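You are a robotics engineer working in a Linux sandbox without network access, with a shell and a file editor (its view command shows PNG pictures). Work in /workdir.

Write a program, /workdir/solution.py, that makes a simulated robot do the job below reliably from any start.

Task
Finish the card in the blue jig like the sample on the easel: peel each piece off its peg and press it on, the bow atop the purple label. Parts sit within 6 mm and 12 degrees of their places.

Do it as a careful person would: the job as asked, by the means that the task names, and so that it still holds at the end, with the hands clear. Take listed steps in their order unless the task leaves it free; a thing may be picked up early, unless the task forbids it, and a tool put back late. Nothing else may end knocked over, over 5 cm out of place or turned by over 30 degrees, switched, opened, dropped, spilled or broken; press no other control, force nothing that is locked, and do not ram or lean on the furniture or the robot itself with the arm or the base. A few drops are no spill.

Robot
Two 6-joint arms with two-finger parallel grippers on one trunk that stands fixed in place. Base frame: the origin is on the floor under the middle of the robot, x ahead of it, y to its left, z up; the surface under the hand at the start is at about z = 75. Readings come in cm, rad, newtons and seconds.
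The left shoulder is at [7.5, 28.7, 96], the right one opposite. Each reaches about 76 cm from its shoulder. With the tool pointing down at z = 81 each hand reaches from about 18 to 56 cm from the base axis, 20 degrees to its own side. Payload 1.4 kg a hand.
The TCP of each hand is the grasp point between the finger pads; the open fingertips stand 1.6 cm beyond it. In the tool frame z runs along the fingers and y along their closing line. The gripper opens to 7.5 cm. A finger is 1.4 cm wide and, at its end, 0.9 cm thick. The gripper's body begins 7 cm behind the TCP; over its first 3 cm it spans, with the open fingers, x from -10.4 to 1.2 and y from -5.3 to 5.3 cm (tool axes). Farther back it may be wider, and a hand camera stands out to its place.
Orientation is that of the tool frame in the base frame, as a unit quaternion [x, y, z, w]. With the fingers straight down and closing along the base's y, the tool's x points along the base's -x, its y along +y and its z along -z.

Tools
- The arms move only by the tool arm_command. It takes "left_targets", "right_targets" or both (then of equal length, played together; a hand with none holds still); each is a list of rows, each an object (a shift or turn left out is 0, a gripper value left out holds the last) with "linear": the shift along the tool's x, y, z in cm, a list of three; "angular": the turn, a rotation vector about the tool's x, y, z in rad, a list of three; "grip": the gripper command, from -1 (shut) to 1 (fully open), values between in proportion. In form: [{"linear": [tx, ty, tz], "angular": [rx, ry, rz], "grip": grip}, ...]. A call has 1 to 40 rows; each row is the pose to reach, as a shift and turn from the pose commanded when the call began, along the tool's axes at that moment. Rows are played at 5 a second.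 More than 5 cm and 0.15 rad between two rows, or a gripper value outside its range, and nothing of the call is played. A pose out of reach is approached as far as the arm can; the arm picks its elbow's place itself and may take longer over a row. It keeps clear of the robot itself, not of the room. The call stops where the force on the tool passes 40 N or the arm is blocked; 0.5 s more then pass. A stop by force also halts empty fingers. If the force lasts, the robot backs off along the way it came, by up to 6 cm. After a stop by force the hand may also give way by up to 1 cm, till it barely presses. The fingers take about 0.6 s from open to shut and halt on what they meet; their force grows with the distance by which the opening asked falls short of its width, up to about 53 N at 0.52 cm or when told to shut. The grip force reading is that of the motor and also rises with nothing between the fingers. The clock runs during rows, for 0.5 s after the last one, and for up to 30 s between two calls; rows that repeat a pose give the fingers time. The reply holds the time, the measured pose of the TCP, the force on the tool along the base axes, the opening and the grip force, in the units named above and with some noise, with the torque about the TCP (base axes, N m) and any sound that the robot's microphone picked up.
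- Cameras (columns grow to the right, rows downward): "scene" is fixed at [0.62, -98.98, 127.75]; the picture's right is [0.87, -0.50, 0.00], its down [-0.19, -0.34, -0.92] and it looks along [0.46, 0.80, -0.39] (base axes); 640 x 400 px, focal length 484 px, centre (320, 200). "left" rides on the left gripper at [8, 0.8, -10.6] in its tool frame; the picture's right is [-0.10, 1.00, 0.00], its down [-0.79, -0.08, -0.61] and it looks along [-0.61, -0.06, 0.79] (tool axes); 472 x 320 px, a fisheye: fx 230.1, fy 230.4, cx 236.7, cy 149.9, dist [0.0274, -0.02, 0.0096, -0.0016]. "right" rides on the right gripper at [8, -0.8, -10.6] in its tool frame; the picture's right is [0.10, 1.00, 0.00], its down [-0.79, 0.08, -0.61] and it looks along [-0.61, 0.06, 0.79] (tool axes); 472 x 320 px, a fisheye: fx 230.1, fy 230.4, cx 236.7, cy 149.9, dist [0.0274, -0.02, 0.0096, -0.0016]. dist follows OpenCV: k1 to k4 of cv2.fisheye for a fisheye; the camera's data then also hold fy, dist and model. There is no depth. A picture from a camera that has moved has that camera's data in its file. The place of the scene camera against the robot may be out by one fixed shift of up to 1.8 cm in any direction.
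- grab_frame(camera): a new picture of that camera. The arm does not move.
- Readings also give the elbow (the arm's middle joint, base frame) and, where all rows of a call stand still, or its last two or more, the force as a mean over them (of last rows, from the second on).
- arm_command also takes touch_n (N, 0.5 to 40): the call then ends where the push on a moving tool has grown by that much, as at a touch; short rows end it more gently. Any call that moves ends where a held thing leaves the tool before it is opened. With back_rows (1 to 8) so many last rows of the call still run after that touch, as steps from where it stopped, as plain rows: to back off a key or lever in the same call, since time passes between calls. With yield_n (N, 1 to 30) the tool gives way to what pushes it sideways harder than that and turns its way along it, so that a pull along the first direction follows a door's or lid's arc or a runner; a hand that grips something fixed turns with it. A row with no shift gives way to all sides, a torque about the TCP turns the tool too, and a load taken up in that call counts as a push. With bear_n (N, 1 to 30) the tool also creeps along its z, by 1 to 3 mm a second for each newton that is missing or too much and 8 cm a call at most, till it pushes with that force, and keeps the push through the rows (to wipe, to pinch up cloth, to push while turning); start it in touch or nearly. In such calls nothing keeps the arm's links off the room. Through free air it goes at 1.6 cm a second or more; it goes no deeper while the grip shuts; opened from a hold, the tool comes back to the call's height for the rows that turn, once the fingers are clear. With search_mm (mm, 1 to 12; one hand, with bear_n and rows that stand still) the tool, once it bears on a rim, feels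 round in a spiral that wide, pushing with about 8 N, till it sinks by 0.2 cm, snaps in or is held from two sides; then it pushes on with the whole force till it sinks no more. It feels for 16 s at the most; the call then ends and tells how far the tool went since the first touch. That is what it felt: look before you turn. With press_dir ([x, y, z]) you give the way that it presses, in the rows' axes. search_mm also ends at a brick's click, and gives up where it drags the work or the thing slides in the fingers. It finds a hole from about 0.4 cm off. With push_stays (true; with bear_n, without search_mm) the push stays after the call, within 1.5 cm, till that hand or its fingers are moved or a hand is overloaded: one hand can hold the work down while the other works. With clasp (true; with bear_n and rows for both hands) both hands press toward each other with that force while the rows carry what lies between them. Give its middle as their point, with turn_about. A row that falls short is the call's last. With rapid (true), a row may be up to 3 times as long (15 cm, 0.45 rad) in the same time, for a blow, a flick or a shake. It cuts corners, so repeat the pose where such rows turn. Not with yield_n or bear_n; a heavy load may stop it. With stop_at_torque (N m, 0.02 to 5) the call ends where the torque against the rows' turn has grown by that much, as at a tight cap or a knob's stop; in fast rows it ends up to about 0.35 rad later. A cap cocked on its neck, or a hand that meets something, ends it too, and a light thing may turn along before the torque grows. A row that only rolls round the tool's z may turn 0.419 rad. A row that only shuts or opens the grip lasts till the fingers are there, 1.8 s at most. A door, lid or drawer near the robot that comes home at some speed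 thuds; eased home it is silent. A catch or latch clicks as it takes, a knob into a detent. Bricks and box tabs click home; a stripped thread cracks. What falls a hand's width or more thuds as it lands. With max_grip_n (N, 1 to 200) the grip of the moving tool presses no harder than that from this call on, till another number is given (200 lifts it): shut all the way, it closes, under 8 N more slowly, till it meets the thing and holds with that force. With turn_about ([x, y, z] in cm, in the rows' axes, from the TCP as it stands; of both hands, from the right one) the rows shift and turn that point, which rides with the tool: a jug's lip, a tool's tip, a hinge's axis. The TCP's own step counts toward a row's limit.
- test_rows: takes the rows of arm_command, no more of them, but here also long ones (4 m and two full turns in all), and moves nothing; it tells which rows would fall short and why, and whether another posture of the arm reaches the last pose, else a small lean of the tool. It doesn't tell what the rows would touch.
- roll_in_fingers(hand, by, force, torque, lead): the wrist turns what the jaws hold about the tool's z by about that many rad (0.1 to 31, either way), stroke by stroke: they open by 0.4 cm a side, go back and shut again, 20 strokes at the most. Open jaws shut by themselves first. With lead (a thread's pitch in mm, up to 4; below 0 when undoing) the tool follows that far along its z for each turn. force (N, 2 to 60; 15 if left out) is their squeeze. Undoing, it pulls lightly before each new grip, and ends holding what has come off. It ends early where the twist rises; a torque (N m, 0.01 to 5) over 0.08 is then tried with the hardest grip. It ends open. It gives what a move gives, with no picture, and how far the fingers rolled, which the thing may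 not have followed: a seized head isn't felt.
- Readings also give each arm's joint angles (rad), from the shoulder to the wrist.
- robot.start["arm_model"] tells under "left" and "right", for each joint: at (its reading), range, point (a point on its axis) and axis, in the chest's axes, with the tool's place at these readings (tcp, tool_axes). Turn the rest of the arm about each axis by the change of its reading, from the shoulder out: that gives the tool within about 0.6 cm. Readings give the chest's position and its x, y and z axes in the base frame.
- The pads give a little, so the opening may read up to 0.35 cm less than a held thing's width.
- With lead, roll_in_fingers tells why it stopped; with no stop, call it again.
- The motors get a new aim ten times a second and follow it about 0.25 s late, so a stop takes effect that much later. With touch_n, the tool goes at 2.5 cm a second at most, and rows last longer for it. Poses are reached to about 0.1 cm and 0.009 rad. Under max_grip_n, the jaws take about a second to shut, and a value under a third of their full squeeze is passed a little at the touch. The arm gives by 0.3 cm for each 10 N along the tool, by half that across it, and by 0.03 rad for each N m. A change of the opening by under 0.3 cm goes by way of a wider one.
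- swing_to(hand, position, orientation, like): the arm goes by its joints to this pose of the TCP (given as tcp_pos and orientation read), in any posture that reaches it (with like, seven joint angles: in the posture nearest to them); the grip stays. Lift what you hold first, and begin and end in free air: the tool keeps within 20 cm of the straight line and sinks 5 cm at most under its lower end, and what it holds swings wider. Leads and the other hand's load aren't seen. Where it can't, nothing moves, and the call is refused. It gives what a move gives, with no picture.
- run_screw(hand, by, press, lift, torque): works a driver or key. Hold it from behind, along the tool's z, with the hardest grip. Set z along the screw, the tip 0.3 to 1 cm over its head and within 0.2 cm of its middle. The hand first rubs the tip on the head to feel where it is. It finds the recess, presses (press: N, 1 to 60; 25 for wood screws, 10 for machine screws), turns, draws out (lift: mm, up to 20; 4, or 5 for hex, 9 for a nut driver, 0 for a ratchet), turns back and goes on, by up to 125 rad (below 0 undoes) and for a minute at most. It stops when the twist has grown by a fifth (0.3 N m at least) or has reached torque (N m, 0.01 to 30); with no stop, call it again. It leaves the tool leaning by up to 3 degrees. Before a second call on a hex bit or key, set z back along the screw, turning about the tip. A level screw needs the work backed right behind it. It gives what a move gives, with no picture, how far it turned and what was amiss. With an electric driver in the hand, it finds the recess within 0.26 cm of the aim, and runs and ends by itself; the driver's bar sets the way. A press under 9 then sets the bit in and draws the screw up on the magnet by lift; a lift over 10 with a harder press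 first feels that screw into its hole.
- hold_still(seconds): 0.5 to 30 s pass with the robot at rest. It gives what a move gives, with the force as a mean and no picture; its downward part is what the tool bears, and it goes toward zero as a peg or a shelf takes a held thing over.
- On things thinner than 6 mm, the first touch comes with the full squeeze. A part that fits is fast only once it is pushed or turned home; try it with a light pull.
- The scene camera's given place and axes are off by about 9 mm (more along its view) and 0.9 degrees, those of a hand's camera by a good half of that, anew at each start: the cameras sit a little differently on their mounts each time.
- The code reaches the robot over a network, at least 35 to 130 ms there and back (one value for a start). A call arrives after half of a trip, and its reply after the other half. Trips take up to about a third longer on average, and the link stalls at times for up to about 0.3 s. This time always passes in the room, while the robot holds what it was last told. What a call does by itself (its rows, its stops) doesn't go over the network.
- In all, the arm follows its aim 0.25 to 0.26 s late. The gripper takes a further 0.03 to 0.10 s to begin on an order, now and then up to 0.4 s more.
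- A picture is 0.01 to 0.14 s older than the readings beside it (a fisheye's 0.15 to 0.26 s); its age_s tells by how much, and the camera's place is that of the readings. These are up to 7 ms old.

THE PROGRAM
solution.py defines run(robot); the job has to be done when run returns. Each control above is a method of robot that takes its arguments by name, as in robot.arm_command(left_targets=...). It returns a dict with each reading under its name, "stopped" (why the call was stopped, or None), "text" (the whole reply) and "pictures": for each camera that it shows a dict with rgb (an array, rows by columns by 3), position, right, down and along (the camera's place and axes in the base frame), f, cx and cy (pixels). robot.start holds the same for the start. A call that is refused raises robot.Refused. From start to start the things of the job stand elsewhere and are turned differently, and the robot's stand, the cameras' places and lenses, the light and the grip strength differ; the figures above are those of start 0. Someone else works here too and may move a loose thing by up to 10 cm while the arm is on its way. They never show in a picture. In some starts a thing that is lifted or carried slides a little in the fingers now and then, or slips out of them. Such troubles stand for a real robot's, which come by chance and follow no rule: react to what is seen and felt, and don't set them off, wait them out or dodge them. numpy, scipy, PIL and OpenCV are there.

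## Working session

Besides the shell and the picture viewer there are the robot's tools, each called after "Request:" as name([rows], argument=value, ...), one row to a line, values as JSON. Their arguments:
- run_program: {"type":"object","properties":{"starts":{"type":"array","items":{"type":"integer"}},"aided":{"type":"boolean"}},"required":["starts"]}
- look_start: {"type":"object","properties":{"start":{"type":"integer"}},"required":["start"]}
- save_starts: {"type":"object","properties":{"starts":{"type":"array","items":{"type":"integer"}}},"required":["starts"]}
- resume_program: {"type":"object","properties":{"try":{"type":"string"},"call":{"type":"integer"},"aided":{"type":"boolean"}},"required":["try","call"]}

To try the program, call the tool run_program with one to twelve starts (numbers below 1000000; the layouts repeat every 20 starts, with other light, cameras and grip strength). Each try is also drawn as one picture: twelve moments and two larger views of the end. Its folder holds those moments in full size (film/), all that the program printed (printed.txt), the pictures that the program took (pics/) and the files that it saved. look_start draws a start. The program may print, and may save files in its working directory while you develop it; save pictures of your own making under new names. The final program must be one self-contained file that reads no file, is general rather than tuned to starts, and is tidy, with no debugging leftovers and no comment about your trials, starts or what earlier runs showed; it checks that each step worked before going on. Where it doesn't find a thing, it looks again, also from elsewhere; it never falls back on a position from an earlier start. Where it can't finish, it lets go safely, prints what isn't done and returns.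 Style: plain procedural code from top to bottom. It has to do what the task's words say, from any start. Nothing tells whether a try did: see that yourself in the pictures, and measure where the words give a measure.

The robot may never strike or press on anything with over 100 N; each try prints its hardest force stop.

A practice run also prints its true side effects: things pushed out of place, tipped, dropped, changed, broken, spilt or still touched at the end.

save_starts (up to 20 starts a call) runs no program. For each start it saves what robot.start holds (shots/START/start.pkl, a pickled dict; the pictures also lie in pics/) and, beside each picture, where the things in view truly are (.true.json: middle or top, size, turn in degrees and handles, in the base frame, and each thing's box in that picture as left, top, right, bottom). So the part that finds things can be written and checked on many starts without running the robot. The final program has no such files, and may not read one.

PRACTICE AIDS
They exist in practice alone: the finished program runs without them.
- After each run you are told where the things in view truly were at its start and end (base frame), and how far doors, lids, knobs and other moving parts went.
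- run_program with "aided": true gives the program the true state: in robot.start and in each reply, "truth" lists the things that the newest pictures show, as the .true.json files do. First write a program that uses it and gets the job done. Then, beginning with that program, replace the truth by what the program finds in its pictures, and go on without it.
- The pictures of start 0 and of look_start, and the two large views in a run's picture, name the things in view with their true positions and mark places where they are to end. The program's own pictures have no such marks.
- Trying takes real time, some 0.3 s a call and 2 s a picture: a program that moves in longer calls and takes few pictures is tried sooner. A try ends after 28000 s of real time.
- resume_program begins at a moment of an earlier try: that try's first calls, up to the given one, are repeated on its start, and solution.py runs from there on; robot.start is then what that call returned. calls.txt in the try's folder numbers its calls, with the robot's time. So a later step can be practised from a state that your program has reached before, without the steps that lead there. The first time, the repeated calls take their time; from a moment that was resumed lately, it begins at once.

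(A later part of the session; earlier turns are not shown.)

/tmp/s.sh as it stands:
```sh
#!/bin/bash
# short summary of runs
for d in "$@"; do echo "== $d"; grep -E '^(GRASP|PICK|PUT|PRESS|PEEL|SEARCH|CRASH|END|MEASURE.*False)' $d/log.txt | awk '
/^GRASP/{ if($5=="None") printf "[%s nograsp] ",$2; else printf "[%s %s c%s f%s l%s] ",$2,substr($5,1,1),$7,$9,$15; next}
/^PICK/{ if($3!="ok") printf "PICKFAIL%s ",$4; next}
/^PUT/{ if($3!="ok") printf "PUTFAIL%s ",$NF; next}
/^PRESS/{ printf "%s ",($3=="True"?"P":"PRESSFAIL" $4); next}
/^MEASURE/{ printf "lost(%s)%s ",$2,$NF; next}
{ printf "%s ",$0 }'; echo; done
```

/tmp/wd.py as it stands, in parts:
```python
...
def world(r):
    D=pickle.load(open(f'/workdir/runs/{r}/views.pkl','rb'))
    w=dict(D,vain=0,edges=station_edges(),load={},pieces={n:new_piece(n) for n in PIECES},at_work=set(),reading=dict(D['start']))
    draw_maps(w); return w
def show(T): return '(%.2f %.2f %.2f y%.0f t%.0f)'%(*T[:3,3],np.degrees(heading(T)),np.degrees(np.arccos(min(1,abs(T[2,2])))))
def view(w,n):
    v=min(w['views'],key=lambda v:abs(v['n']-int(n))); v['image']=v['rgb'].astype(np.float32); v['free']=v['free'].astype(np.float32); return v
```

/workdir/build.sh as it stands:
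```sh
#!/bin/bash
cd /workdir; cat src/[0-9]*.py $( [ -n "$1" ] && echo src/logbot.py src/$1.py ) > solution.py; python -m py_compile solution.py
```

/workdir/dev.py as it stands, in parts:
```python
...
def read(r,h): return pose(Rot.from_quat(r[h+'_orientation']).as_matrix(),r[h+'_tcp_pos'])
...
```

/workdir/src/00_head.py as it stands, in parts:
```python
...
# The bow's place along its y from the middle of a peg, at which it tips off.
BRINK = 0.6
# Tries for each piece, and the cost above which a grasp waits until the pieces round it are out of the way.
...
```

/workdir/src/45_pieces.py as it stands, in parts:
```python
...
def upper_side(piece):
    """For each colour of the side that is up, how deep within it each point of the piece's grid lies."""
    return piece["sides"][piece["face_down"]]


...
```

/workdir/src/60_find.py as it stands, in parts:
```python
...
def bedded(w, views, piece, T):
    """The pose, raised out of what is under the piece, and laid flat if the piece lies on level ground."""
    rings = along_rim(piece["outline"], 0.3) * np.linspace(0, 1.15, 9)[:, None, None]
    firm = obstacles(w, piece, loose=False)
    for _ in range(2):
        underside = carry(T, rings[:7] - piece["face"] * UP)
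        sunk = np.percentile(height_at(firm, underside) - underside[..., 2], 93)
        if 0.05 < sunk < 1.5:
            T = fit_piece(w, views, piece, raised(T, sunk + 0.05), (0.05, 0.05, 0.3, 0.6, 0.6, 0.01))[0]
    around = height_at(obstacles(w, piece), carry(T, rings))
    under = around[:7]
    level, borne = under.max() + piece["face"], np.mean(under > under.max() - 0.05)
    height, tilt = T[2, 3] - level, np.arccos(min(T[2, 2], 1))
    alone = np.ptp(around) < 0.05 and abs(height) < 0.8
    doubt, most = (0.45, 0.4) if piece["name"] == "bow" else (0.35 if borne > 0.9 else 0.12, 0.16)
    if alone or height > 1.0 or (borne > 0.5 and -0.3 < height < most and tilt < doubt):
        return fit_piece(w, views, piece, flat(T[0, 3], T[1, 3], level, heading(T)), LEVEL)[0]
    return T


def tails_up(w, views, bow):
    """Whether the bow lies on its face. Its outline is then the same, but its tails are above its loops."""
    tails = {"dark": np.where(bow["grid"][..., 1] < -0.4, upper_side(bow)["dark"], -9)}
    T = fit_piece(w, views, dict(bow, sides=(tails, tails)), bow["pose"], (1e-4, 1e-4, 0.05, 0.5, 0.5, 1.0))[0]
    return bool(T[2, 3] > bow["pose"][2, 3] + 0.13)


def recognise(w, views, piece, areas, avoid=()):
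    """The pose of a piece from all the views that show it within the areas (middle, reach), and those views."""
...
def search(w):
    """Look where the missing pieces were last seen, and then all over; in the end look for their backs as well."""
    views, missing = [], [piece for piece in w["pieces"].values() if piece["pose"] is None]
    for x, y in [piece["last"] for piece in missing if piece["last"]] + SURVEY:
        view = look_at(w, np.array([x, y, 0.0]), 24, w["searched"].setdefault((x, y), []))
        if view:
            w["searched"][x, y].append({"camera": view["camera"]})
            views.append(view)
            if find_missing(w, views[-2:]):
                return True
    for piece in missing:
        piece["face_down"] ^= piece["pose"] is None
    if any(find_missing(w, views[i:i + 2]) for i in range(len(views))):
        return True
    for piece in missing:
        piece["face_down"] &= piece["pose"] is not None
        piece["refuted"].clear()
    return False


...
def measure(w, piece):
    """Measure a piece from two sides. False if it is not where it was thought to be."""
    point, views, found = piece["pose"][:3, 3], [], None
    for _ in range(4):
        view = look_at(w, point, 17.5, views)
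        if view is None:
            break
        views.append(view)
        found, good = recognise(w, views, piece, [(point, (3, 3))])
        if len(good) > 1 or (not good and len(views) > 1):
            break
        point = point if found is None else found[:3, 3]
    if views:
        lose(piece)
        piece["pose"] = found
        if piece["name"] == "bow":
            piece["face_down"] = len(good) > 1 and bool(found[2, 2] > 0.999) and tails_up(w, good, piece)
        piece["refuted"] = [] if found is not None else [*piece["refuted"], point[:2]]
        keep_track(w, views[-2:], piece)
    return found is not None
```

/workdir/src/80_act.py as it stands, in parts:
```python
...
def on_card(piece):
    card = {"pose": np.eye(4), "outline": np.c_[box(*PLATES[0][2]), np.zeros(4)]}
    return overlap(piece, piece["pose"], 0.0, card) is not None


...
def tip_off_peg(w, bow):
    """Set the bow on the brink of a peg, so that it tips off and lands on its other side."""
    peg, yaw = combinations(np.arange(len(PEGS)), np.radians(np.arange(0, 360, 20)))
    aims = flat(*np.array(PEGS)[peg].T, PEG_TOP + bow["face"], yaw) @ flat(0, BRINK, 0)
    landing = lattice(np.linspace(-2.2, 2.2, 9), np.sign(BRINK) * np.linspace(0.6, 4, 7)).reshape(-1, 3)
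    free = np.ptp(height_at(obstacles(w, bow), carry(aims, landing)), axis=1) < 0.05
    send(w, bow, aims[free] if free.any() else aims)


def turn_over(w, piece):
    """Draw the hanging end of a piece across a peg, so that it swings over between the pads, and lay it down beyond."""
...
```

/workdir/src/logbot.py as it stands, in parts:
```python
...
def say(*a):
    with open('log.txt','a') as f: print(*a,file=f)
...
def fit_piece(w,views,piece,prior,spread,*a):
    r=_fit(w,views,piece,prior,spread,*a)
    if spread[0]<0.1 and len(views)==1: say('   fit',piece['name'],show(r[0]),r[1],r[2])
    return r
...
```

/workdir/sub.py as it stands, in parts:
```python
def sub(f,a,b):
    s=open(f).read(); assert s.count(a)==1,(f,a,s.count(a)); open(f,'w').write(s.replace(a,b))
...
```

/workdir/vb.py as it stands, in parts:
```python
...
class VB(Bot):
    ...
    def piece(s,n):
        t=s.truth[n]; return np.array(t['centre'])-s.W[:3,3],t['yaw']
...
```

Request:
run_program(starts=[4,6], aided=true)

```text
start 4: the program ran to its end; ended at 1051 s after 513 calls; force stops 0; side effects: none; picture: runs/057_start4/film.png
truly, at the start (base frame, cm): moon sticker middle [37.4, 6.5, 75.9], turned 126.0 degrees; round label sticker middle [23.3, -19.9, 75.2], turned -171.0 degrees; pumpkin sticker middle [40.9, -13.3, 75.6], turned 159.0 degrees; bat sticker middle [38.8, -0.7, 75.8], turned 179.0 degrees; banner sticker middle [22.5, 1.1, 75.5], turned -102.0 degrees; ribbon bow middle [25.7, -10.4, 76.0], turned 62.0 degrees; bare black card middle [31.5, 16.0, 75.7], turned -90.0 degrees; glue stick cap middle [50.0, 14.5, 82.8], turned 90.0 degrees; punch lever middle [57.8, -3.5, 80.4], turned to -0.0 degrees (shut 0.0, open 17.0); circle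 punch middle [58.0, -3.5, 77.3], turned 90.0 degrees; glue stick middle [50.0, 14.5, 79.0], turned 90.0 degrees; sample easel middle [32.4, 36.1, 82.5], turned -97.0 degrees; purple card strip middle [62.0, 5.5, 75.0], turned 93.0 degrees; tablet middle [61.5, -32.4, 75.8], turned 90.0 degrees; burnisher middle [68.0, -17.0, 75.2], turned 90.0 degrees; button dish middle [70.5, -6.0, 76.2], turned 90.0 degrees
truly, at the end (base frame, cm): moon sticker middle [37.4, 6.5, 75.9], turned 126.0 degrees; round label sticker middle [23.3, -19.9, 75.2], turned -171.0 degrees; pumpkin sticker middle [40.9, -13.3, 75.6], turned 159.0 degrees; bat sticker middle [38.8, -0.7, 75.8], turned 179.0 degrees; banner sticker middle [22.5, 1.1, 75.5], turned -102.0 degrees; ribbon bow middle [34.9, -7.2, 76.0], turned 137.0 degrees; sample easel middle [32.4, 36.1, 82.5], turned -97.0 degrees; bare black card middle [31.5, 16.0, 75.7], turned -90.0 degrees; glue stick cap middle [50.0, 14.5, 82.8], turned 90.0 degrees; glue stick middle [50.0, 14.5, 79.0], turned 90.0 degrees; tablet middle [61.5, -32.4, 75.8], turned 90.0 degrees; tablet power key middle [58.0, -18.7, 75.8], slid to -0.0 (shut 0.0, open 0.2); bare acrylic block middle [64.9, -52.1, 75.9], turned 130.0 degrees
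truly, parts that move: punch lever turns from 0 (shut) to 17 (open) degrees: -0 at the start, -0 to -0 on the way, -0 at the end; press crank turns from 0 (shut) to 1440 (open) degrees: 0 at the start, 0 to 0 on the way, 0 at the end; tablet power key slides from 0 (shut) to 2 (open) mm: -0 at the start, -0 to -0 on the way, -0 at the end
Not done: bat, banner, pumpkin, moon, label, bow

start 6: the program ran to its end; ended at 988 s after 526 calls; force stops 0; side effects: none; picture: runs/057_start6/film.png
truly, at the start (base frame, cm): moon sticker middle [45.1, -6.4, 75.2], turned 82.0 degrees; round label sticker middle [43.4, -25.0, 75.2], turned 114.0 degrees; pumpkin sticker middle [27.9, -28.1, 75.6], turned -13.0 degrees; bat sticker middle [21.6, -1.7, 75.7], turned -152.0 degrees; banner sticker middle [35.7, -5.9, 75.8], turned -171.0 degrees; ribbon bow middle [30.8, -15.9, 76.0], turned -66.0 degrees; bare black card middle [31.5, 6.0, 75.7], turned -90.0 degrees; sample easel middle [28.6, 25.0, 82.5], turned -93.0 degrees; glue stick cap middle [50.0, 4.5, 82.8], turned 90.0 degrees; glue stick middle [50.0, 4.5, 79.0], turned 90.0 degrees; punch lever middle [57.8, -13.5, 80.4], turned to -0.0 degrees (shut 0.0, open 17.0); circle punch middle [58.0, -13.5, 77.3], turned 90.0 degrees; tablet middle [61.5, -42.4, 75.8], turned 90.0 degrees; purple card strip middle [62.0, -4.5, 75.0], turned 93.0 degrees; burnisher middle [68.0, -27.1, 75.2], turned 90.0 degrees
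truly, at the end (base frame, cm): moon sticker middle [45.1, -6.4, 75.2], turned 82.0 degrees; round label sticker middle [43.4, -25.0, 75.2], turned 114.0 degrees; pumpkin sticker middle [27.9, -28.1, 75.6], turned -13.0 degrees; bat sticker middle [21.6, -1.7, 75.7], turned -152.0 degrees; banner sticker middle [35.7, -5.8, 75.8], turned -175.0 degrees; ribbon bow middle [34.4, -9.2, 76.0], turned 130.0 degrees; sample easel middle [28.6, 25.0, 82.5], turned -93.0 degrees; tablet middle [61.5, -42.4, 75.8], turned 90.0 degrees; bare black card middle [31.5, 6.0, 75.7], turned -90.0 degrees; punch lever middle [57.8, -13.5, 80.4], turned to -0.0 degrees (shut 0.0, open 17.0); glue stick cap middle [50.0, 4.5, 82.8], turned 90.0 degrees; circle punch middle [58.0, -13.5, 77.3], turned 90.0 degrees; glue stick middle [50.0, 4.5, 79.0], turned 90.0 degrees; burnisher middle [68.0, -27.1, 75.2], turned 90.0 degrees
truly, parts that move: punch lever turns from 0 (shut) to 17 (open) degrees: -0 at the start, -0 to -0 on the way, -0 at the end; press crank turns from 0 (shut) to 1440 (open) degrees: 0 at the start, 0 to 0 on the way, 0 at the end; tablet power key slides from 0 (shut) to 2 (open) mm: -0 at the start, -0 to -0 on the way, -0 at the end
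Not done: bat, banner, pumpkin, moon, label, bow
```

```bash
cd /workdir; for r in 057_start4 057_start6; do echo == $r; grep -E "^(PEEL state|GRASP|PICK.*FAIL|PUT|SEARCH|MEASURE.*False)" runs/$r/log.txt | sed -E 's/ready True //; s/final 1 //' | cut -c1-120; done
```

```text
== 057_start4
SEARCH ['bat', 'banner', 'pumpkin', 'moon', 'label', 'bow']
PEEL state False (26.40 -5.84 0.88 y151 t0) true(26.4 -5.8 1.0 y152 t0) next 0.6 #34
GRASP bow right cost 2.9 fall 0.00 w 3.4/4.7 lean 9 (26.37 -5.91 1.04 y-119 t10)
PICK bow FAILED #54
MEASURE bow try 0 False (27.77 1.24 0.88 y151 t0) true(27.8 1.3 1.0 y152 t0)  #60
SEARCH []
PEEL state False (27.77 1.24 0.88 y151 t0) true(27.8 1.3 1.0 y152 t0) next -0.9 #69
GRASP bow right cost 0.2 fall 0.00 w 3.4/4.7 lean 0 (27.62 0.97 0.73 y-119 t0)
PUT bow ok (28.64 -3.89 2.84 y-140 t0) #93
PEEL state False (28.47 -3.94 2.85 y-141 t4) true(28.5 -3.9 3.0 y-140 t0) next 0.45 #101
GRASP bow right cost 0.1 fall 0.00 w 3.4/4.7 lean 0 (28.68 -4.18 2.72 y-51 t1)
PUT bow ok (22.58 3.68 2.86 y-140 t0) #125
PEEL state True (23.55 2.35 0.88 y35 t0) true(23.6 2.3 1.0 y-145 t180) next -1.05 #133
GRASP bow right cost 0.0 fall 0.00 w 3.4/4.7 lean 0 (23.38 2.60 0.73 y-55 t0)
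PUT bow ok (23.04 3.16 2.85 y40 t0) #155
PEEL state False (23.21 3.05 0.88 y43 t0) true(23.2 3.0 1.0 y-137 t153) next 0.75 #163
GRASP bow right cost 0.0 fall 0.00 w 3.4/4.7 lean 0 (23.00 3.27 0.73 y-47 t0)
PUT bow ok (28.45 -3.80 2.80 y40 t0) #186
PEEL state False (27.08 -2.13 0.88 y-145 t0) true(27.1 -2.1 1.0 y-143 t0) next -0.75 #194
GRASP bow right cost 0.0 fall 0.00 w 3.4/4.7 lean 0 (27.25 -2.38 0.73 y-55 t0)
PUT bow ok (28.40 -3.99 2.84 y-140 t0) #219
PEEL state True (27.97 -3.35 0.88 y42 t0) true(28.0 -3.4 1.0 y-138 t180) next 0.3 #228
GRASP bow right cost 0.0 fall 0.00 w 3.4/4.7 lean 0 (27.77 -3.13 0.73 y-48 t0)
PUT bow ok (28.83 -4.24 2.80 y40 t0) #253
PEEL state False (28.93 -4.23 2.91 y42 t3) true(29.0 -4.2 3.0 y-138 t180) next -1.2 #261
GRASP bow right cost 0.0 fall 0.00 w 3.4/4.7 lean 0 (28.72 -4.00 2.78 y-48 t1)
PUT bow ok (23.07 3.09 2.93 y40 t0) #283
PEEL state False (23.19 2.95 0.97 y43 t11) true(23.2 3.0 1.0 y-137 t148) next 0.6 #291
GRASP bow ready False right cost 4.2 final 0 fall 0.05 w 3.4/4.7 lean 0 (22.95 3.21 0.88 y-47 t0)
PUT bow ok (17.05 -4.85 0.91 y60 t0) #313
PEEL state True (17.07 -4.85 0.88 y58 t0) true(17.1 -4.9 1.0 y-122 t180) next -0.9 #321
GRASP bow left cost 1.5 fall 0.00 w 3.5/4.8 lean 0 (16.82 -4.67 0.73 y155 t0)
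PUT bow ok (15.13 -4.14 2.97 y120 t0) #346
PEEL state False (16.25 -3.40 0.88 y-61 t0) true(16.2 -3.4 1.0 y-62 t0) next 0.45 #354
GRASP bow left cost 0.0 fall 0.00 w 3.4/4.7 lean 0 (16.52 -3.26 0.73 y-151 t0)
PUT bow ok (22.60 -4.29 2.76 y-60 t0) #376
PEEL state True (23.94 -3.57 0.88 y114 t0) true(24.0 -3.6 1.0 y-67 t180) next -1.05 #384
GRASP bow left cost 0.0 fall 0.00 w 3.4/4.7 lean 0 (23.66 -3.69 0.73 y-156 t0)
PUT bow ok (23.10 -3.91 2.90 y120 t0) #406
PEEL state False (24.06 -3.23 0.88 y-61 t0) true(24.1 -3.2 1.0 y-62 t0) next 0.75 #414
GRASP bow right cost 0.2 fall 0.00 w 3.4/4.7 lean 0 (24.32 -3.09 0.73 y29 t0)
PUT bow ok (22.83 3.38 2.79 y-140 t0) #439
PEEL state False (23.10 3.14 2.50 y-144 t21) true(22.9 3.4 1.0 y-140 t0) next -0.75 #454
GRASP bow ready False right cost 7.8 final 0 fall 0.02 w 3.4/4.7 lean 0 (23.36 2.91 2.40 y-54 t19)
PICK bow FAILED #466
PEEL state False (23.07 3.36 2.81 y-128 t9) true(22.9 3.4 1.0 y-140 t0) next 0.3 #472
GRASP bow ready False right cost 7.3 final 0 fall 0.00 w 3.4/4.7 lean 0 (23.27 3.16 2.64 y-38 t8)
PICK bow FAILED #478
PEEL state False (22.88 3.35 1.14 y-143 t7) true(22.9 3.4 1.0 y-140 t0) next -1.2 #491
GRASP bow left cost 0.5 fall 0.00 w 3.4/4.7 lean 0 (23.09 3.12 1.02 y-53 t7)
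PICK bow FAILED #512
== 057_start6
SEARCH ['bat', 'banner', 'pumpkin', 'moon', 'label', 'bow']
PEEL state False (21.89 -0.63 0.88 y25 t0) true(21.9 -0.7 1.0 y24 t0) next 0.6 #32
GRASP bow right cost 1.7 fall 0.00 w 3.5/4.8 lean 9 (21.66 -0.16 0.90 y-58 t10)
PUT bow ok (21.87 -4.02 2.90 y20 t0) #58
PEEL state True (21.28 -2.46 0.88 y-157 t0) true(21.4 -2.4 1.0 y22 t180) next -0.9 #66
GRASP bow right cost 0.0 fall 0.00 w 3.4/4.7 lean 0 (21.39 -2.74 0.73 y-67 t0)
PUT bow ok (28.65 -3.62 2.79 y-160 t0) #89
PEEL state False (28.78 -3.85 3.00 y-160 t16) true(28.8 -3.9 3.0 y19 t180) next 0.45 #97
GRASP bow ready False right cost 4.6 final 0 fall 0.11 w 3.4/4.7 lean 0 (28.83 -4.05 2.78 y-70 t3)
PICK bow FAILED #112
MEASURE bow try 0 False (28.25 3.52 1.09 y-71 t10) true(28.2 3.5 1.0 y110 t180)  #118
SEARCH []
PEEL state False (28.25 3.53 1.04 y-72 t3) true(28.2 3.5 1.0 y110 t180) next -1.05 #130
GRASP bow right cost 0.3 fall 0.00 w 3.4/4.7 lean 0 (28.55 3.61 0.90 y-162 t3)
PICK bow FAILED #150
PEEL state False (28.15 3.62 1.05 y-72 t1) true(28.2 3.6 1.0 y109 t180) next 0.75 #156
GRASP bow right cost 0.3 fall 0.00 w 3.4/4.7 lean 0 (28.43 3.71 0.90 y18 t1)
PICK bow FAILED #166
PEEL state False (28.15 3.61 1.08 y-71 t2) true(28.2 3.6 1.0 y109 t180) next -0.75 #172
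GRASP bow right cost 2.8 fall 0.00 w 3.5/4.8 lean 0 (28.43 3.69 0.92 y-154 t0)
PUT bow ok (22.53 3.33 3.08 y20 t0) #197
PEEL state True (22.44 3.37 3.03 y22 t1) true(22.5 3.4 3.0 y-158 t180) next 0.3 #205
GRASP bow right cost 0.0 fall 0.00 w 3.4/4.7 lean 0 (22.32 3.65 2.88 y-68 t1)
PUT bow ok (28.93 -4.29 2.87 y20 t0) #228
PEEL state False (28.94 -4.21 2.83 y20 t0) true(29.0 -4.2 3.0 y-160 t180) next -1.2 #236
GRASP bow right cost 0.0 fall 0.00 w 3.4/4.7 lean 0 (28.83 -3.92 2.68 y-70 t0)
PUT bow ok (15.06 3.05 2.80 y40 t0) #258
PEEL state False (15.08 2.98 1.00 y40 t11) true(15.2 2.9 1.0 y-139 t180) next 0.6 #266
GRASP bow ready False right cost 5.9 final 0 fall 0.00 w 3.4/4.7 lean 0 (14.93 3.17 1.03 y-50 t0)
PICK bow FAILED #284
PEEL state False (15.19 2.99 1.02 y41 t4) true(15.3 3.0 1.0 y-139 t180) next -0.9 #290
GRASP bow left cost 1.5 fall 0.00 w 3.4/4.7 lean 0 (14.98 3.22 0.94 y-49 t3)
PUT bow ok (15.07 3.46 2.94 y60 t0) #317
PEEL state False (15.62 3.64 1.19 y55 t3) true(15.7 3.7 1.0 y-126 t180) next 0.45 #325
GRASP bow right cost 0.1 fall 0.00 w 3.4/4.7 lean 0 (15.37 3.79 1.03 y-35 t3)
PUT bow ok (28.80 -4.13 2.91 y20 t0) #350
MEASURE bow try 0 False (24.77 2.58 0.88 y10 t0) true(24.8 2.5 1.0 y-168 t180)  #358
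SEARCH []
PEEL state True (24.70 2.48 0.88 y10 t0) true(24.8 2.5 1.0 y-168 t180) next -1.05 #367
GRASP bow right cost 6.3 fall 0.00 w 3.6/4.9 lean 19 (24.50 3.17 0.97 y-66 t20)
PUT bow ok (14.59 2.98 2.79 y21 t0) #390
PEEL state False (14.80 2.77 1.06 y26 t9) true(14.9 2.8 1.0 y-153 t177) next 0.75 #398
GRASP bow ready False right cost 4.3 final 0 fall 0.02 w 3.4/4.7 lean 0 (14.64 3.07 0.96 y-64 t4)
PUT bow ok (21.02 -2.24 1.19 y30 t0) #424
PEEL state True (21.13 -2.22 0.88 y28 t0) true(21.2 -2.3 1.0 y-151 t180) next -0.75 #432
GRASP bow right cost 0.0 fall 0.00 w 3.4/4.7 lean 0 (20.99 -1.96 0.73 y-62 t0)
PUT bow ok (14.82 3.45 2.82 y40 t0) #456
PEEL state False (15.72 2.41 0.88 y-142 t0) true(15.8 2.4 1.0 y-142 t0) next 0.3 #464
GRASP bow right cost 0.0 fall 0.00 w 3.4/4.7 lean 0 (15.90 2.18 0.73 y-52 t0)
PUT bow ok (22.48 3.50 2.90 y-160 t0) #490
PEEL state True (22.90 1.82 0.88 y11 t0) true(22.9 1.7 1.0 y-169 t180) next -1.2 #498
GRASP bow right cost 0.0 fall 0.00 w 3.4/4.7 lean 0 (22.85 2.12 0.73 y-79 t0)
PUT bow ok (15.10 2.93 2.74 y40 t0) #523
```

```bash
cd /workdir; cat > /tmp/p.py <<'EOF'
from sub import *
sub('src/60_find.py','if 0.05 < sunk < 1.5:','if 0.05 < sunk < 0.9:')
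sub('src/60_find.py','''    under = around[:7]
''','''    under = around[:7][around[:7] <= max(T[2, 3] + 1.0, around[:7].min())]
''')
sub('src/60_find.py','''        if piece["name"] == "bow":
            piece["face_down"] = len(good) > 1 and bool(found[2, 2] > 0.999) and tails_up(w, good, piece)
''','''        if piece["name"] == "bow" and len(good) > 1 and found[2, 2] > 0.9999:
            piece["face_down"] = tails_up(w, good, piece)
''')
sub('src/60_find.py','''        piece["face_down"] ^= piece["pose"] is None
''','''        piece["face_down"] ^= piece["pose"] is None and piece["name"] != "bow"
''')
sub('src/00_head.py','BRINK = 0.6','BRINK = 0.58')
sub('src/80_act.py','np.sign(BRINK) * np.linspace(0.6, 4, 7)','np.linspace(0.6, 4, 7)')
EOF
PYTHONPATH=. python /tmp/p.py; cat > /tmp/t2.py <<'EOF'
exec(open('/tmp/wd.py').read())
import re
for r in ['057_start4','057_start6']:
    w=world(r); p=w['pieces']['bow']
    for l in open(f'runs/{r}/log.txt'):
        m=re.search(r'PEEL state \w+ \((\S+) (\S+) (\S+) y(\S+) t(\S+)\) true\((\S+) (\S+) (\S+) y(\S+) t(\S+)\).*#(\d+)',l)
        if not m: continue
        x,y,z,yaw,t,X,Y,Z,YAW,TT,n=map(float,m.groups())
        vs=[view(w,v['n']) for v in w['views'] if v['n']<=n][-2:]
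        p['pose']=None
        T,good=recognise(w,vs,p,[(np.array([X,Y,min(z,Z+0.5)]),(3,3))])
        if T is None: print(r,n,'none'); continue
        p['pose']=T
        tails = {"dark": np.where(p["grid"][..., 1] < -0.4, upper_side(p)["dark"], -9)}
        U = fit_piece(w, good, dict(p, sides=(tails, tails)), T, (1e-4, 1e-4, 0.05, 0.5, 0.5, 1.0))[0]
        print(r,int(n),show(T),len(good),'true',X,Y,Z,TT,'tails %.2f'%(U[2,3]-T[2,3]),'' if (U[2,3]-T[2,3]>0.13)==(TT>90) else 'WRONG')
        for v in vs: v.pop('maps',None)
EOF
python /tmp/t2.py
```

```text
057_start4 34 (26.40 -5.84 0.88 y151 t0) 2 true 26.4 -5.8 1.0 0.0 tails -0.44 
057_start4 69 (27.76 1.24 0.88 y151 t0) 2 true 27.8 1.3 1.0 0.0 tails -0.15 
057_start4 101 (28.48 -3.93 2.84 y-141 t4) 2 true 28.5 -3.9 3.0 0.0 tails -0.16 
057_start4 133 (23.55 2.36 0.88 y34 t0) 2 true 23.6 2.3 1.0 180.0 tails 0.31 
057_start4 163 (23.21 3.05 0.88 y43 t0) 2 true 23.2 3.0 1.0 153.0 tails -0.11 WRONG
057_start4 194 (27.08 -2.13 0.88 y-145 t0) 2 true 27.1 -2.1 1.0 0.0 tails -0.21 
057_start4 228 (27.97 -3.35 0.88 y42 t0) 2 true 28.0 -3.4 1.0 180.0 tails 0.41 
057_start4 261 (28.92 -4.22 2.89 y42 t5) 2 true 29.0 -4.2 3.0 180.0 tails 0.17 
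057_start4 291 (23.15 2.95 0.88 y43 t0) 2 true 23.2 3.0 1.0 148.0 tails -0.07 WRONG
057_start4 321 (17.07 -4.85 0.88 y58 t0) 2 true 17.1 -4.9 1.0 180.0 tails 0.29 
057_start4 354 (16.25 -3.40 0.88 y-61 t0) 2 true 16.2 -3.4 1.0 0.0 tails -0.18 
057_start4 384 (23.94 -3.57 0.88 y114 t0) 2 true 24.0 -3.6 1.0 180.0 tails 0.25 
057_start4 414 (24.06 -3.24 0.88 y-61 t0) 2 true 24.1 -3.2 1.0 0.0 tails -0.16 
057_start4 454 (22.90 3.38 0.88 y-140 t0) 2 true 22.9 3.4 1.0 0.0 tails -0.12 
057_start4 472 (22.85 3.39 0.88 y-142 t0) 2 true 22.9 3.4 1.0 0.0 tails -0.10 
057_start4 491 (22.87 3.37 0.88 y-142 t0) 2 true 22.9 3.4 1.0 0.0 tails -0.03 
057_start6 32 (21.89 -0.63 0.88 y25 t0) 2 true 21.9 -0.7 1.0 0.0 tails -0.26 
057_start6 66 (21.28 -2.46 0.88 y-157 t0) 2 true 21.4 -2.4 1.0 180.0 tails 0.29 
057_start6 97 (28.78 -3.85 3.00 y-161 t16) 2 true 28.8 -3.9 3.0 180.0 tails 0.07 WRONG
057_start6 130 (28.35 3.58 0.88 y-71 t0) 1 true 28.2 3.5 1.0 180.0 tails 0.02 WRONG
057_start6 156 (28.15 3.62 0.88 y-72 t0) 2 true 28.2 3.6 1.0 180.0 tails 0.25 
057_start6 172 (28.09 3.60 0.88 y-72 t0) 2 true 28.2 3.6 1.0 180.0 tails 0.15 
057_start6 205 (22.45 3.37 3.05 y22 t1) 2 true 22.5 3.4 3.0 180.0 tails 0.11 WRONG
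057_start6 236 (28.94 -4.21 2.83 y20 t0) 2 true 29.0 -4.2 3.0 180.0 tails 0.04 WRONG
057_start6 266 (15.10 3.00 0.88 y41 t0) 2 true 15.2 2.9 1.0 180.0 tails 0.31 
057_start6 290 (15.13 3.04 0.88 y39 t0) 2 true 15.3 3.0 1.0 180.0 tails 0.20 
057_start6 325 (15.64 3.74 0.88 y55 t0) 2 true 15.7 3.7 1.0 180.0 tails 0.18 
057_start6 367 (24.70 2.48 0.88 y10 t0) 2 true 24.8 2.5 1.0 180.0 tails 0.22 
057_start6 398 (14.75 2.87 0.88 y26 t0) 2 true 14.9 2.8 1.0 177.0 tails 0.12 WRONG
057_start6 432 (21.13 -2.22 0.88 y28 t0) 2 true 21.2 -2.3 1.0 180.0 tails 0.20 
057_start6 464 (15.72 2.41 0.88 y-142 t0) 2 true 15.8 2.4 1.0 0.0 tails -0.12 
057_start6 498 (22.91 1.82 0.88 y11 t0) 2 true 22.9 1.7 1.0 180.0 tails 0.14 
```

```bash
cd /workdir; sed -i 's/bow\["pose"\]\[2, 3\] + 0.13)/bow["pose"][2, 3] + 0.08)/' src/60_find.py; cat > src/deep.py <<'EOF'

_finish=finish_card; _tails=tails_up; SEEN=[False]
def tails_up(w,views,bow):
    if SEEN[0]=='blind' and not on_card(bow): return False
    r=_tails(w,views,bow)
    if r and SEEN[0]=='blind': SEEN[0]=True
    return r
def finish_card(w):
    search(w)
    y=w['station'][1,3]
    names=('label','banner') if y>12 else ('bat','pumpkin') if y<8 else ('moon','pumpkin')
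    p=w['pieces']['bow']
    for k in range(6):
        if p['pose'] is None: search(w)
        if measure(w,p):
            if p['face_down']: break
            p['hemmed']=True; tip_off_peg(w,p)
    for name in names:
        p=w['pieces'][name]
        for k in range(3):
            if p['pose'] is not None and measure(w,p): turn_over(w,p)
    for p in w['pieces'].values(): p.update(pose=None,face_down=False,hemmed=False,failed=[],setbacks=0,waits=[])
    SEEN[0]='blind'
    say('PEEL ---- real job')
    _finish(w)
EOF
./build.sh deep; grep -h STATION runs/056_start2/log.txt runs/057*/log.txt
```

```text
STATION (36.50 26.16 74.60 y-90 t0) [461, 348, 422, 452, 526, 384]
STATION (31.66 16.13 74.59 y-90 t0) [626, 555, 464, 495, 584, 550]
STATION (31.70 6.09 74.48 y-91 t0) [605, 556, 522, 470, 438, 504]
```

Request:
run_program(starts=[4,6,2], aided=true)

```text
start 4: the program ran to its end; ended at 2808 s after 1239 calls; force stops 0; side effects: none; picture: runs/058_start4/film.png
truly, at the start (base frame, cm): moon sticker middle [37.4, 6.5, 75.9], turned 126.0 degrees; round label sticker middle [23.3, -19.9, 75.2], turned -171.0 degrees; pumpkin sticker middle [40.9, -13.3, 75.6], turned 159.0 degrees; bat sticker middle [38.8, -0.7, 75.8], turned 179.0 degrees; banner sticker middle [22.5, 1.1, 75.5], turned -102.0 degrees; ribbon bow middle [25.7, -10.4, 76.0], turned 62.0 degrees; bare black card middle [31.5, 16.0, 75.7], turned -90.0 degrees; glue stick cap middle [50.0, 14.5, 82.8], turned 90.0 degrees; punch lever middle [57.8, -3.5, 80.4], turned to -0.0 degrees (shut 0.0, open 17.0); circle punch middle [58.0, -3.5, 77.3], turned 90.0 degrees; glue stick middle [50.0, 14.5, 79.0], turned 90.0 degrees; sample easel middle [32.4, 36.1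, 82.5], turned -97.0 degrees; purple card strip middle [62.0, 5.5, 75.0], turned 93.0 degrees; tablet middle [61.5, -32.4, 75.8], turned 90.0 degrees; burnisher middle [68.0, -17.0, 75.2], turned 90.0 degrees; button dish middle [70.5, -6.0, 76.2], turned 90.0 degrees
truly, at the end (base frame, cm): moon sticker middle [34.7, 15.7, 76.0], turned 166.0 degrees; round label sticker middle [34.3, 15.6, 76.4], turned -89.0 degrees; pumpkin sticker middle [28.1, 18.8, 76.0], turned -89.0 degrees; bat sticker middle [29.6, 14.0, 76.0], turned -90.0 degrees; banner sticker middle [26.6, 13.9, 76.0], turned -91.0 degrees; ribbon bow middle [35.5, 15.7, 77.0], turned -90.0 degrees; sample easel middle [32.4, 36.1, 82.5], turned -97.0 degrees; bare black card middle [31.4, 16.1, 75.7], turned -90.0 degrees; glue stick cap middle [50.0, 14.5, 82.8], turned 90.0 degrees; glue stick middle [50.0, 14.5, 79.0], turned 90.0 degrees; tablet middle [61.5, -32.4, 75.8], turned 90.0 degrees; bare acrylic block middle [64.9, -52.1, 75.9], turned 130.0 degrees
truly, parts that move: punch lever turns from 0 (shut) to 17 (open) degrees: -0 at the start, -0 to -0 on the way, -0 at the end; press crank turns from 0 (shut) to 1440 (open) degrees: 0 at the start, 0 to 0 on the way, 0 at the end; tablet power key slides from 0 (shut) to 2 (open) mm: -0 at the start, -0 to -0 on the way, -0 at the end; steel roller turns from -10 (shut) to 1100 (open) degrees: 0 at the start, 0 to 0 on the way, 0 at the end
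All six pieces are pressed on in their places.

start 6: the program ran to its end; ended at 1444 s after 720 calls; force stops 0; side effects: none; picture: runs/058_start6/film.png
truly, at the start (base frame, cm): moon sticker middle [45.1, -6.4, 75.2], turned 82.0 degrees; round label sticker middle [43.4, -25.0, 75.2], turned 114.0 degrees; pumpkin sticker middle [27.9, -28.1, 75.6], turned -13.0 degrees; bat sticker middle [21.6, -1.7, 75.7], turned -152.0 degrees; banner sticker middle [35.7, -5.9, 75.8], turned -171.0 degrees; ribbon bow middle [30.8, -15.9, 76.0], turned -66.0 degrees; bare black card middle [31.5, 6.0, 75.7], turned -90.0 degrees; sample easel middle [28.6, 25.0, 82.5], turned -93.0 degrees; glue stick cap middle [50.0, 4.5, 82.8], turned 90.0 degrees; glue stick middle [50.0, 4.5, 79.0], turned 90.0 degrees; punch lever middle [57.8, -13.5, 80.4], turned to -0.0 degrees (shut 0.0, open 17.0); circle punch middle [58.0, -13.5, 77.3], turned 90.0 degrees; tablet middle [61.5, -42.4, 75.8], turned 90.0 degrees; purple card strip middle [62.0, -4.5, 75.0], turned 93.0 degrees; burnisher middle [68.0, -27.1, 75.2], turned 90.0 degrees
truly, at the end (base frame, cm): moon sticker middle [34.5, 5.9, 76.0], turned -38.0 degrees; round label sticker middle [34.2, 5.5, 76.4], turned -89.0 degrees; pumpkin sticker middle [28.3, 8.7, 76.0], turned -91.0 degrees; bat sticker middle [29.6, 4.0, 76.0], turned -90.0 degrees; banner sticker middle [26.5, 4.0, 76.0], turned -90.0 degrees; ribbon bow middle [35.2, 5.4, 77.0], turned -91.0 degrees; sample easel middle [28.6, 25.0, 82.5], turned -93.0 degrees; tablet middle [61.5, -42.4, 75.8], turned 90.0 degrees; bare black card middle [31.5, 6.0, 75.7], turned -90.0 degrees; punch lever middle [57.8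, -13.5, 80.4], turned to -0.0 degrees (shut 0.0, open 17.0); glue stick cap middle [50.0, 4.5, 82.8], turned 90.0 degrees; circle punch middle [58.0, -13.5, 77.3], turned 90.0 degrees; glue stick middle [50.0, 4.5, 79.0], turned 90.0 degrees; burnisher middle [68.0, -27.1, 75.2], turned 90.0 degrees
truly, parts that move: punch lever turns from 0 (shut) to 17 (open) degrees: -0 at the start, -0 to -0 on the way, -0 at the end; press crank turns from 0 (shut) to 1440 (open) degrees: 0 at the start, 0 to 0 on the way, 0 at the end; tablet power key slides from 0 (shut) to 2 (open) mm: -0 at the start, -0 to -0 on the way, -0 at the end; steel roller turns from -10 (shut) to 1100 (open) degrees: 0 at the start, 0 to 0 on the way, 0 at the end
All six pieces are pressed on in their places.

start 2: the program ran to its end; ended at 2505 s after 1129 calls; force stops 0; side effects: none; picture: runs/058_start2/film.png
truly, at the start (base frame, cm): moon sticker middle [44.8, 19.1, 76.0], turned -88.0 degrees; round label sticker middle [27.9, -3.0, 75.7], turned -57.0 degrees; pumpkin sticker middle [37.4, -1.1, 75.8], turned 16.0 degrees; bat sticker middle [30.5, 16.1, 75.7], turned -144.0 degrees; banner sticker middle [28.0, -9.6, 75.2], turned -170.0 degrees; ribbon bow middle [29.7, 10.5, 76.0], turned 22.0 degrees; bare black card middle [36.5, 26.0, 75.7], turned -90.0 degrees; glue stick cap middle [55.0, 24.5, 82.8], turned 90.0 degrees; sample easel middle [42.4, 41.5, 82.5], turned -91.0 degrees; glue stick middle [55.0, 24.5, 79.0], turned 90.0 degrees; punch lever middle [62.8, 6.5, 80.4], turned to -0.0 degrees (shut 0.0, open 17.0); circle punch middle [63.0, 6.5, 77.3], turned 90.0 degrees; purple card strip middle [67.0, 15.5, 75.0], turned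 93.0 degrees
truly, at the end (base frame, cm): moon sticker middle [39.7, 25.8, 76.0], turned -172.0 degrees; round label sticker middle [39.3, 25.3, 76.4], turned -88.0 degrees; pumpkin sticker middle [33.2, 28.7, 76.0], turned -93.0 degrees; bat sticker middle [34.4, 23.9, 76.0], turned -93.0 degrees; banner sticker middle [31.5, 23.9, 76.0], turned -90.0 degrees; ribbon bow middle [40.4, 25.3, 77.0], turned -94.0 degrees; sample easel middle [42.4, 41.5, 82.5], turned -91.0 degrees; bare black card middle [36.5, 26.0, 75.7], turned -90.0 degrees; glue stick cap middle [55.0, 24.5, 82.8], turned 90.0 degrees; glue stick middle [55.0, 24.5, 79.0], turned 90.0 degrees; tablet middle [66.5, -22.4, 75.8], turned 90.0 degrees; bare acrylic block middle [69.9, -42.1, 75.9], turned 130.0 degrees
truly, parts that move: punch lever turns from 0 (shut) to 17 (open) degrees: -0 at the start, -0 to -0 on the way, -0 at the end; press crank turns from 0 (shut) to 1440 (open) degrees: 0 at the start, 0 to 0 on the way, 0 at the end; steel roller turns from -10 (shut) to 1100 (open) degrees: 0 at the start, 0 to 0 on the way, 0 at the end; tablet power key slides from 0 (shut) to 2 (open) mm: -0 at the start, -0 to -0 on the way, -0 at the end
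Not done: banner
```

```bash
cd /workdir; /tmp/s.sh runs/058_* | sed -E 's/true\([^)]*y(-?[0-9]+) (t[0-9]+)\)/\2/g' | cut -c1-3000; grep -E "^(CHECK|  tails)" runs/058_start2/log.txt | tail -16
```

```text
== runs/058_start2
SEARCH ['bat', 'banner', 'pumpkin', 'moon', 'label', 'bow'] [bow l c7.3 f0 l0] [label r c5.0 f0 l-9] PEEL turned label t180 #102 [banner r c5.5 f0 l-19] PEEL turned banner t180 #131 PEEL ---- real job SEARCH ['bat', 'banner', 'pumpkin', 'moon', 'label', 'bow'] [bat l c1.9 f1 l0] P lost(banner)#229 SEARCH ['banner'] lost(banner)#241 SEARCH ['banner'] lost(banner)#272 SEARCH ['banner'] lost(banner)#287 SEARCH ['banner'] lost(banner)#299 SEARCH ['banner'] lost(banner)#312 SEARCH ['banner'] lost(banner)#337 SEARCH ['banner'] lost(banner)#352 SEARCH ['banner'] lost(banner)#365 SEARCH ['banner'] [pumpkin r c7.0 f0 l0] PUTFAIL#427 SEARCH ['banner'] lost(banner)#438 SEARCH ['banner', 'label'] lost(banner)#491 [pumpkin l c1.4 f1 l0] PICKFAIL#511 lost(pumpkin)#517 [pumpkin l c1.4 f1 l0] PICKFAIL#535 [moon l c0.4 f1 l0] PEEL True lost(banner)#587 P lost(label)#611 [pumpkin l c4.0 f1 l0] P SEARCH ['banner', 'label'] lost(banner)#718 SEARCH ['banner'] [banner l c5.5 f0 l-19] PEEL True PEEL turned banner t23 #798 SEARCH ['banner'] [banner l c5.9 f1 l19] [banner l c2.2 f1 l0] [label l c5.8 f0 l-19] PEEL turned label t0 #897 SEARCH ['label'] [label l c1.9 f1 l0] P [bow l c0.2 f1 l0] [bow l c1.6 f1 l-9] PEEL True [bow r c4.4 f0 l0] PUTFAIL#1057 [bow l c0.8 f1 l0] P END calls 1129 t 2504.5 real 1990 
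== runs/058_start4
SEARCH ['bat', 'banner', 'pumpkin', 'moon', 'label', 'bow'] [bow r c2.9 f1 l9] [label r c5.3 f0 l-19] PEEL turned label t180 #98 [banner r c8.9 f0 l-10] PEEL turned banner t173 #127 PEEL ---- real job SEARCH ['bat', 'banner', 'pumpkin', 'moon', 'label', 'bow'] [bat l c0.7 f1 l0] SEARCH ['banner', 'label'] P [pumpkin r c8.5 f1 l0] P [moon l c1.1 f1 l0] P SEARCH ['banner', 'label'] lost(banner)#419 SEARCH ['banner'] lost(banner)#445 SEARCH ['banner'] lost(banner)#491 SEARCH ['banner'] lost(label)#537 SEARCH ['label'] lost(banner)#581 SEARCH ['banner'] [label r c4.8 f0 l-19] PEEL turned label t8 #657 SEARCH ['banner', 'label'] lost(banner)#694 SEARCH ['banner'] lost(banner)#715 SEARCH ['banner'] [banner l c13.8 f0 l29] PICKFAIL#768 PEEL turned banner t180 #768 [label l c1.9 f1 l9] [banner r c10.6 f0 l-19] PICKFAIL#826 PEEL turned banner t180 #826 P [bow l c0.3 f1 l0] [bow l c1.6 f1 l-9] PEEL True [bow r c5.0 f1 l-9] P [banner l c13.0 f0 l-19] PICKFAIL#997 PEEL turned banner t180 #997 [banner r c16.1 f0 l-9] PEEL turned banner t125 #1026 SEARCH ['banner'] lost(banner)#1036 SEARCH ['banner'] [banner r c4.8 f0 l-19] PEEL turned banner t24 #1104 SEARCH ['banner'] [banner l c4.9 f1 l0] [banner l c2.2 f1 l0] P P P P END calls 1239 t 2807.7 real 2178 
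== runs/058_start6
SEARCH ['bat', 'banner', 'pumpkin', 'moon', 'label', 'bow'] [bow r c1.7 f1 l9] [bat r c2.2 f0 l-9] PEEL turned bat t0 #97 [pumpkin r c7.1 f0 l-10] PEEL turned pumpkin t180 #127 PEEL ---- real job SEARCH ['bat', 'banner', 'pumpkin', 'moon', 'label', 'bow'] [bat r c2.9 f1 l0] P [pumpkin r c4.5 f0 l-19] PICKFAIL#250 PEEL turned pumpkin t180 #250 SEARCH ['banner'] [pumpkin r c5.8 f0 l-19] PEEL turned pumpkin t0 #323 SEARCH ['banner', 'pumpkin'] [banner l c1.1 f1 l0] P [pumpkin r c4.6 f1 l19] P [moon r c0.8 f1 l0] P [label r c0.9 f1 l0] P [bow l c2.1 f1 l0] [bow l c1.2 f1 l-9] PEEL True [bow l c2.1 f1 l0] P P P P END calls 720 t 1443.7 real 1114 
CHECK pumpkin True (-2.77 -3.24 1.20 y-3 t0) true(-2.7 -3.3 1.0 y-3 t0)
CHECK moon True (0.16 3.17 1.20 y-0 t0) true(0.2 3.2 1.0 y-82 t0)
CHECK label True (0.66 2.76 1.60 y2 t0) true(0.7 2.8 1.4 y2 t0)
CHECK bow True (0.60 3.86 1.88 y-3 t0) true(0.7 3.9 2.0 y-4 t0)
CHECK bat True (2.11 -2.07 1.20 y-3 t0) true(2.1 -2.1 1.0 y-3 t0)
CHECK banner False (2.04 -5.05 1.20 y0 t0) true(2.1 -5.0 1.0 y0 t0)
CHECK pumpkin True (-2.76 -3.24 1.20 y-3 t0) true(-2.7 -3.3 1.0 y-3 t0)
CHECK moon True (0.17 3.18 1.20 y-0 t0) true(0.2 3.2 1.0 y-82 t0)
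CHECK label True (0.65 2.77 1.60 y4 t0) true(0.7 2.8 1.4 y2 t0)
CHECK bow True (0.62 3.87 1.88 y-3 t0) true(0.7 3.9 2.0 y-4 t0)
CHECK bat True (2.09 -2.07 1.20 y-3 t0) true(2.1 -2.1 1.0 y-3 t0)
CHECK banner False (2.04 -5.05 1.20 y0 t0) true(2.1 -5.0 1.0 y0 t0)
CHECK pumpkin True (-2.77 -3.24 1.20 y-3 t0) true(-2.7 -3.3 1.0 y-3 t0)
CHECK moon True (0.14 3.14 1.20 y-0 t0) true(0.2 3.2 1.0 y-82 t0)
CHECK label True (0.63 2.78 1.60 y4 t0) true(0.7 2.8 1.4 y2 t0)
CHECK bow True (0.63 3.86 1.88 y-4 t0) true(0.7 3.9 2.0 y-4 t0)
```

```bash
cd /workdir; for r in 2 4; do echo == $r; grep -E "^(  found banner|MEASURE (banner|label).*False|MEASURE banner)" runs/058_start$r/log.txt | cut -c1-130 | head -36; done
```

```text
== 2
  found banner (35.50 -8.44 0.40 y-80 t0) true(35.6 -8.5 0.2 y-80 t0)
MEASURE banner try 0 True (35.58 -8.50 0.40 y-80 t0) true(35.6 -8.5 0.2 y-80 t0) miss 33.74 80 #108
  found banner (28.05 0.23 1.40 y-97 t0) true(21.0 0.4 1.2 y77 t180)
MEASURE banner try 1 False None true(21.0 0.4 1.2 y77 t180)  #229
  found banner (27.96 2.28 1.40 y113 t0) true(21.0 0.4 1.2 y77 t180)
MEASURE banner try 2 False None true(21.0 0.4 1.2 y77 t180)  #241
  found banner (29.72 0.69 1.40 y-53 t0) true(21.0 0.4 1.2 y77 t180)
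MEASURE banner try 3 False None true(21.0 0.4 1.2 y77 t180)  #272
  found banner (29.89 -1.43 1.40 y115 t0) true(21.0 0.4 1.2 y77 t180)
MEASURE banner try 4 False None true(21.0 0.4 1.2 y77 t180)  #287
  found banner (30.55 3.12 3.11 y-106 t27) true(21.0 0.4 1.2 y77 t180)
MEASURE banner try 5 False None true(21.0 0.4 1.2 y77 t180)  #299
  found banner (25.28 1.45 1.40 y125 t0) true(21.0 0.4 1.2 y77 t180)
MEASURE banner try 6 False None true(21.0 0.4 1.2 y77 t180)  #312
  found banner (25.91 -1.13 1.40 y84 t0) true(21.0 0.4 1.2 y77 t180)
MEASURE banner try 7 False None true(21.0 0.4 1.2 y77 t180)  #337
  found banner (26.68 -2.41 1.40 y95 t0) true(21.0 0.4 1.2 y77 t180)
MEASURE banner try 8 False None true(21.0 0.4 1.2 y77 t180)  #352
  found banner (24.41 3.31 2.91 y134 t12) true(21.0 0.4 1.2 y77 t180)
MEASURE banner try 9 False None true(21.0 0.4 1.2 y77 t180)  #365
  found banner None true(21.0 0.4 1.2 y77 t180)
  found banner (25.33 1.46 1.40 y92 t0) true(20.7 0.4 1.2 y80 t180)
MEASURE banner try 10 False None true(20.7 0.4 1.2 y80 t180)  #438
  found banner (25.48 -0.08 1.40 y-75 t0) true(20.7 0.4 1.2 y80 t180)
MEASURE banner try 11 False None true(20.7 0.4 1.2 y80 t180)  #491
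MEASURE banner try 12 False None true(28.2 -4.5 5.9 y19 t107)  #587
MEASURE label try 1 False None true(21.2 -0.2 0.8 y-25 t180)  #611
  found banner (-3.90 -5.42 0.62 y-173 t11) true(7.5 2.9 0.9 y173 t165)
MEASURE banner try 13 False None true(7.5 2.9 0.9 y173 t165)  #718
  found banner (7.43 2.82 0.99 y-7 t16) true(7.5 2.9 0.9 y173 t165)
MEASURE banner try 14 True (7.44 2.84 1.06 y174 t15) true(7.5 2.9 0.9 y173 t165) miss 9.39 173 #766
  found banner (27.63 2.13 1.00 y-137 t0) true(27.7 1.7 1.8 y-146 t23)
MEASURE banner try 15 True (27.70 1.66 1.90 y-146 t20) true(27.7 1.7 1.8 y-146 t23) miss 26.48 146 #807
MEASURE banner try 16 True (25.94 -4.07 1.00 y-90 t0) true(25.9 -4.1 0.8 y-89 t0) miss 23.91 90 #838
  found banner (1.98 -5.02 1.14 y0 t0) true(2.1 -5.0 1.0 y0 t0)
== 4
  found banner (14.88 -8.98 0.40 y172 t0) true(14.9 -9.0 0.5 y-12 t15)
MEASURE banner try 0 True (14.85 -9.02 0.75 y-12 t17) true(14.9 -9.0 0.5 y-12 t15) miss 13.48 21 #104
  found banner None true(19.9 -5.5 1.1 y114 t173)
  found banner None true(19.9 -5.5 1.1 y114 t173)
  found banner (-3.90 -5.90 0.55 y23 t12) true(20.0 -5.5 1.1 y114 t173)
MEASURE banner try 1 False None true(20.0 -5.5 1.1 y114 t173)  #419
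  found banner (-4.93 -4.92 0.35 y-3 t15) true(20.0 -5.5 1.1 y114 t173)
MEASURE banner try 2 False None true(20.0 -5.5 1.1 y114 t173)  #445
  found banner (20.07 -5.56 1.28 y-73 t15) true(20.0 -5.5 1.1 y114 t173)
MEASURE banner try 3 False None true(20.0 -5.5 1.1 y114 t173)  #491
  found banner None true(20.0 -5.5 1.1 y114 t173)
MEASURE label try 1 False None true(17.9 -3.6 0.8 y139 t180)  #537
  found banner (-3.83 -5.11 0.69 y-175 t14) true(20.0 -5.5 1.1 y114 t173)
MEASURE banner try 4 False None true(20.0 -5.5 1.1 y114 t173)  #581
  found banner None true(20.0 -5.5 1.1 y114 t173)
  found banner (-2.24 -5.92 0.51 y-22 t20) true(20.5 -5.1 0.8 y99 t180)
MEASURE banner try 5 False None true(20.5 -5.1 0.8 y99 t180)  #694
  found banner (-4.38 -4.56 0.47 y176 t13) true(20.5 -5.1 0.8 y99 t180)
MEASURE banner try 6 False None true(20.5 -5.1 0.8 y99 t180)  #715
  found banner (20.50 -5.08 1.08 y99 t2) true(20.5 -5.1 0.8 y99 t180)
MEASURE banner try 7 True (20.50 -5.06 1.11 y97 t6) true(20.5 -5.1 0.8 y99 t180) miss 18.46 97 #761
MEASURE banner try 8 True (20.41 -5.13 1.00 y-81 t0) true(20.5 -5.1 0.8 y99 t180) miss 18.37 81 #807
MEASURE banner try 9 True (20.38 -5.25 1.00 y98 t0) true(20.5 -5.2 0.8 y98 t180) miss 18.34 98 #976
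MEASURE banner try 10 True (20.41 -5.51 1.00 y-81 t0) true(20.5 -5.4 0.8 y98 t180) miss 18.39 81 #1003
  found banner (-4.40 -5.36 0.48 y8 t13) true(18.3 -3.2 2.2 y104 t125)
MEASURE banner try 11 False None true(18.3 -3.2 2.2 y104 t125)  #1036
  found banner (17.59 -3.37 1.00 y105 t0) true(18.3 -3.2 2.2 y104 t125)
MEASURE banner try 12 True (17.70 -3.52 1.00 y104 t0) true(18.3 -3.2 2.2 y104 t125) miss 15.72 104 #1081
  found banner (17.27 -4.15 1.00 y13 t0) true(17.2 -3.6 1.8 y15 t24)
MEASURE banner try 13 True (17.09 -3.68 1.86 y16 t22) true(17.2 -3.6 1.8 y15 t24) miss 15.11 27 #1113
MEASURE banner try 14 True (18.66 0.95 1.00 y28 t0) true(18.7 1.0 0.8 y27 t0) miss 17.60 28 #1147
MEASURE banner try 15 True (2.04 -4.86 1.20 y-1 t0) true(2.2 -4.8 1.0 y-1 t0) miss 0.02 1 #1181
```

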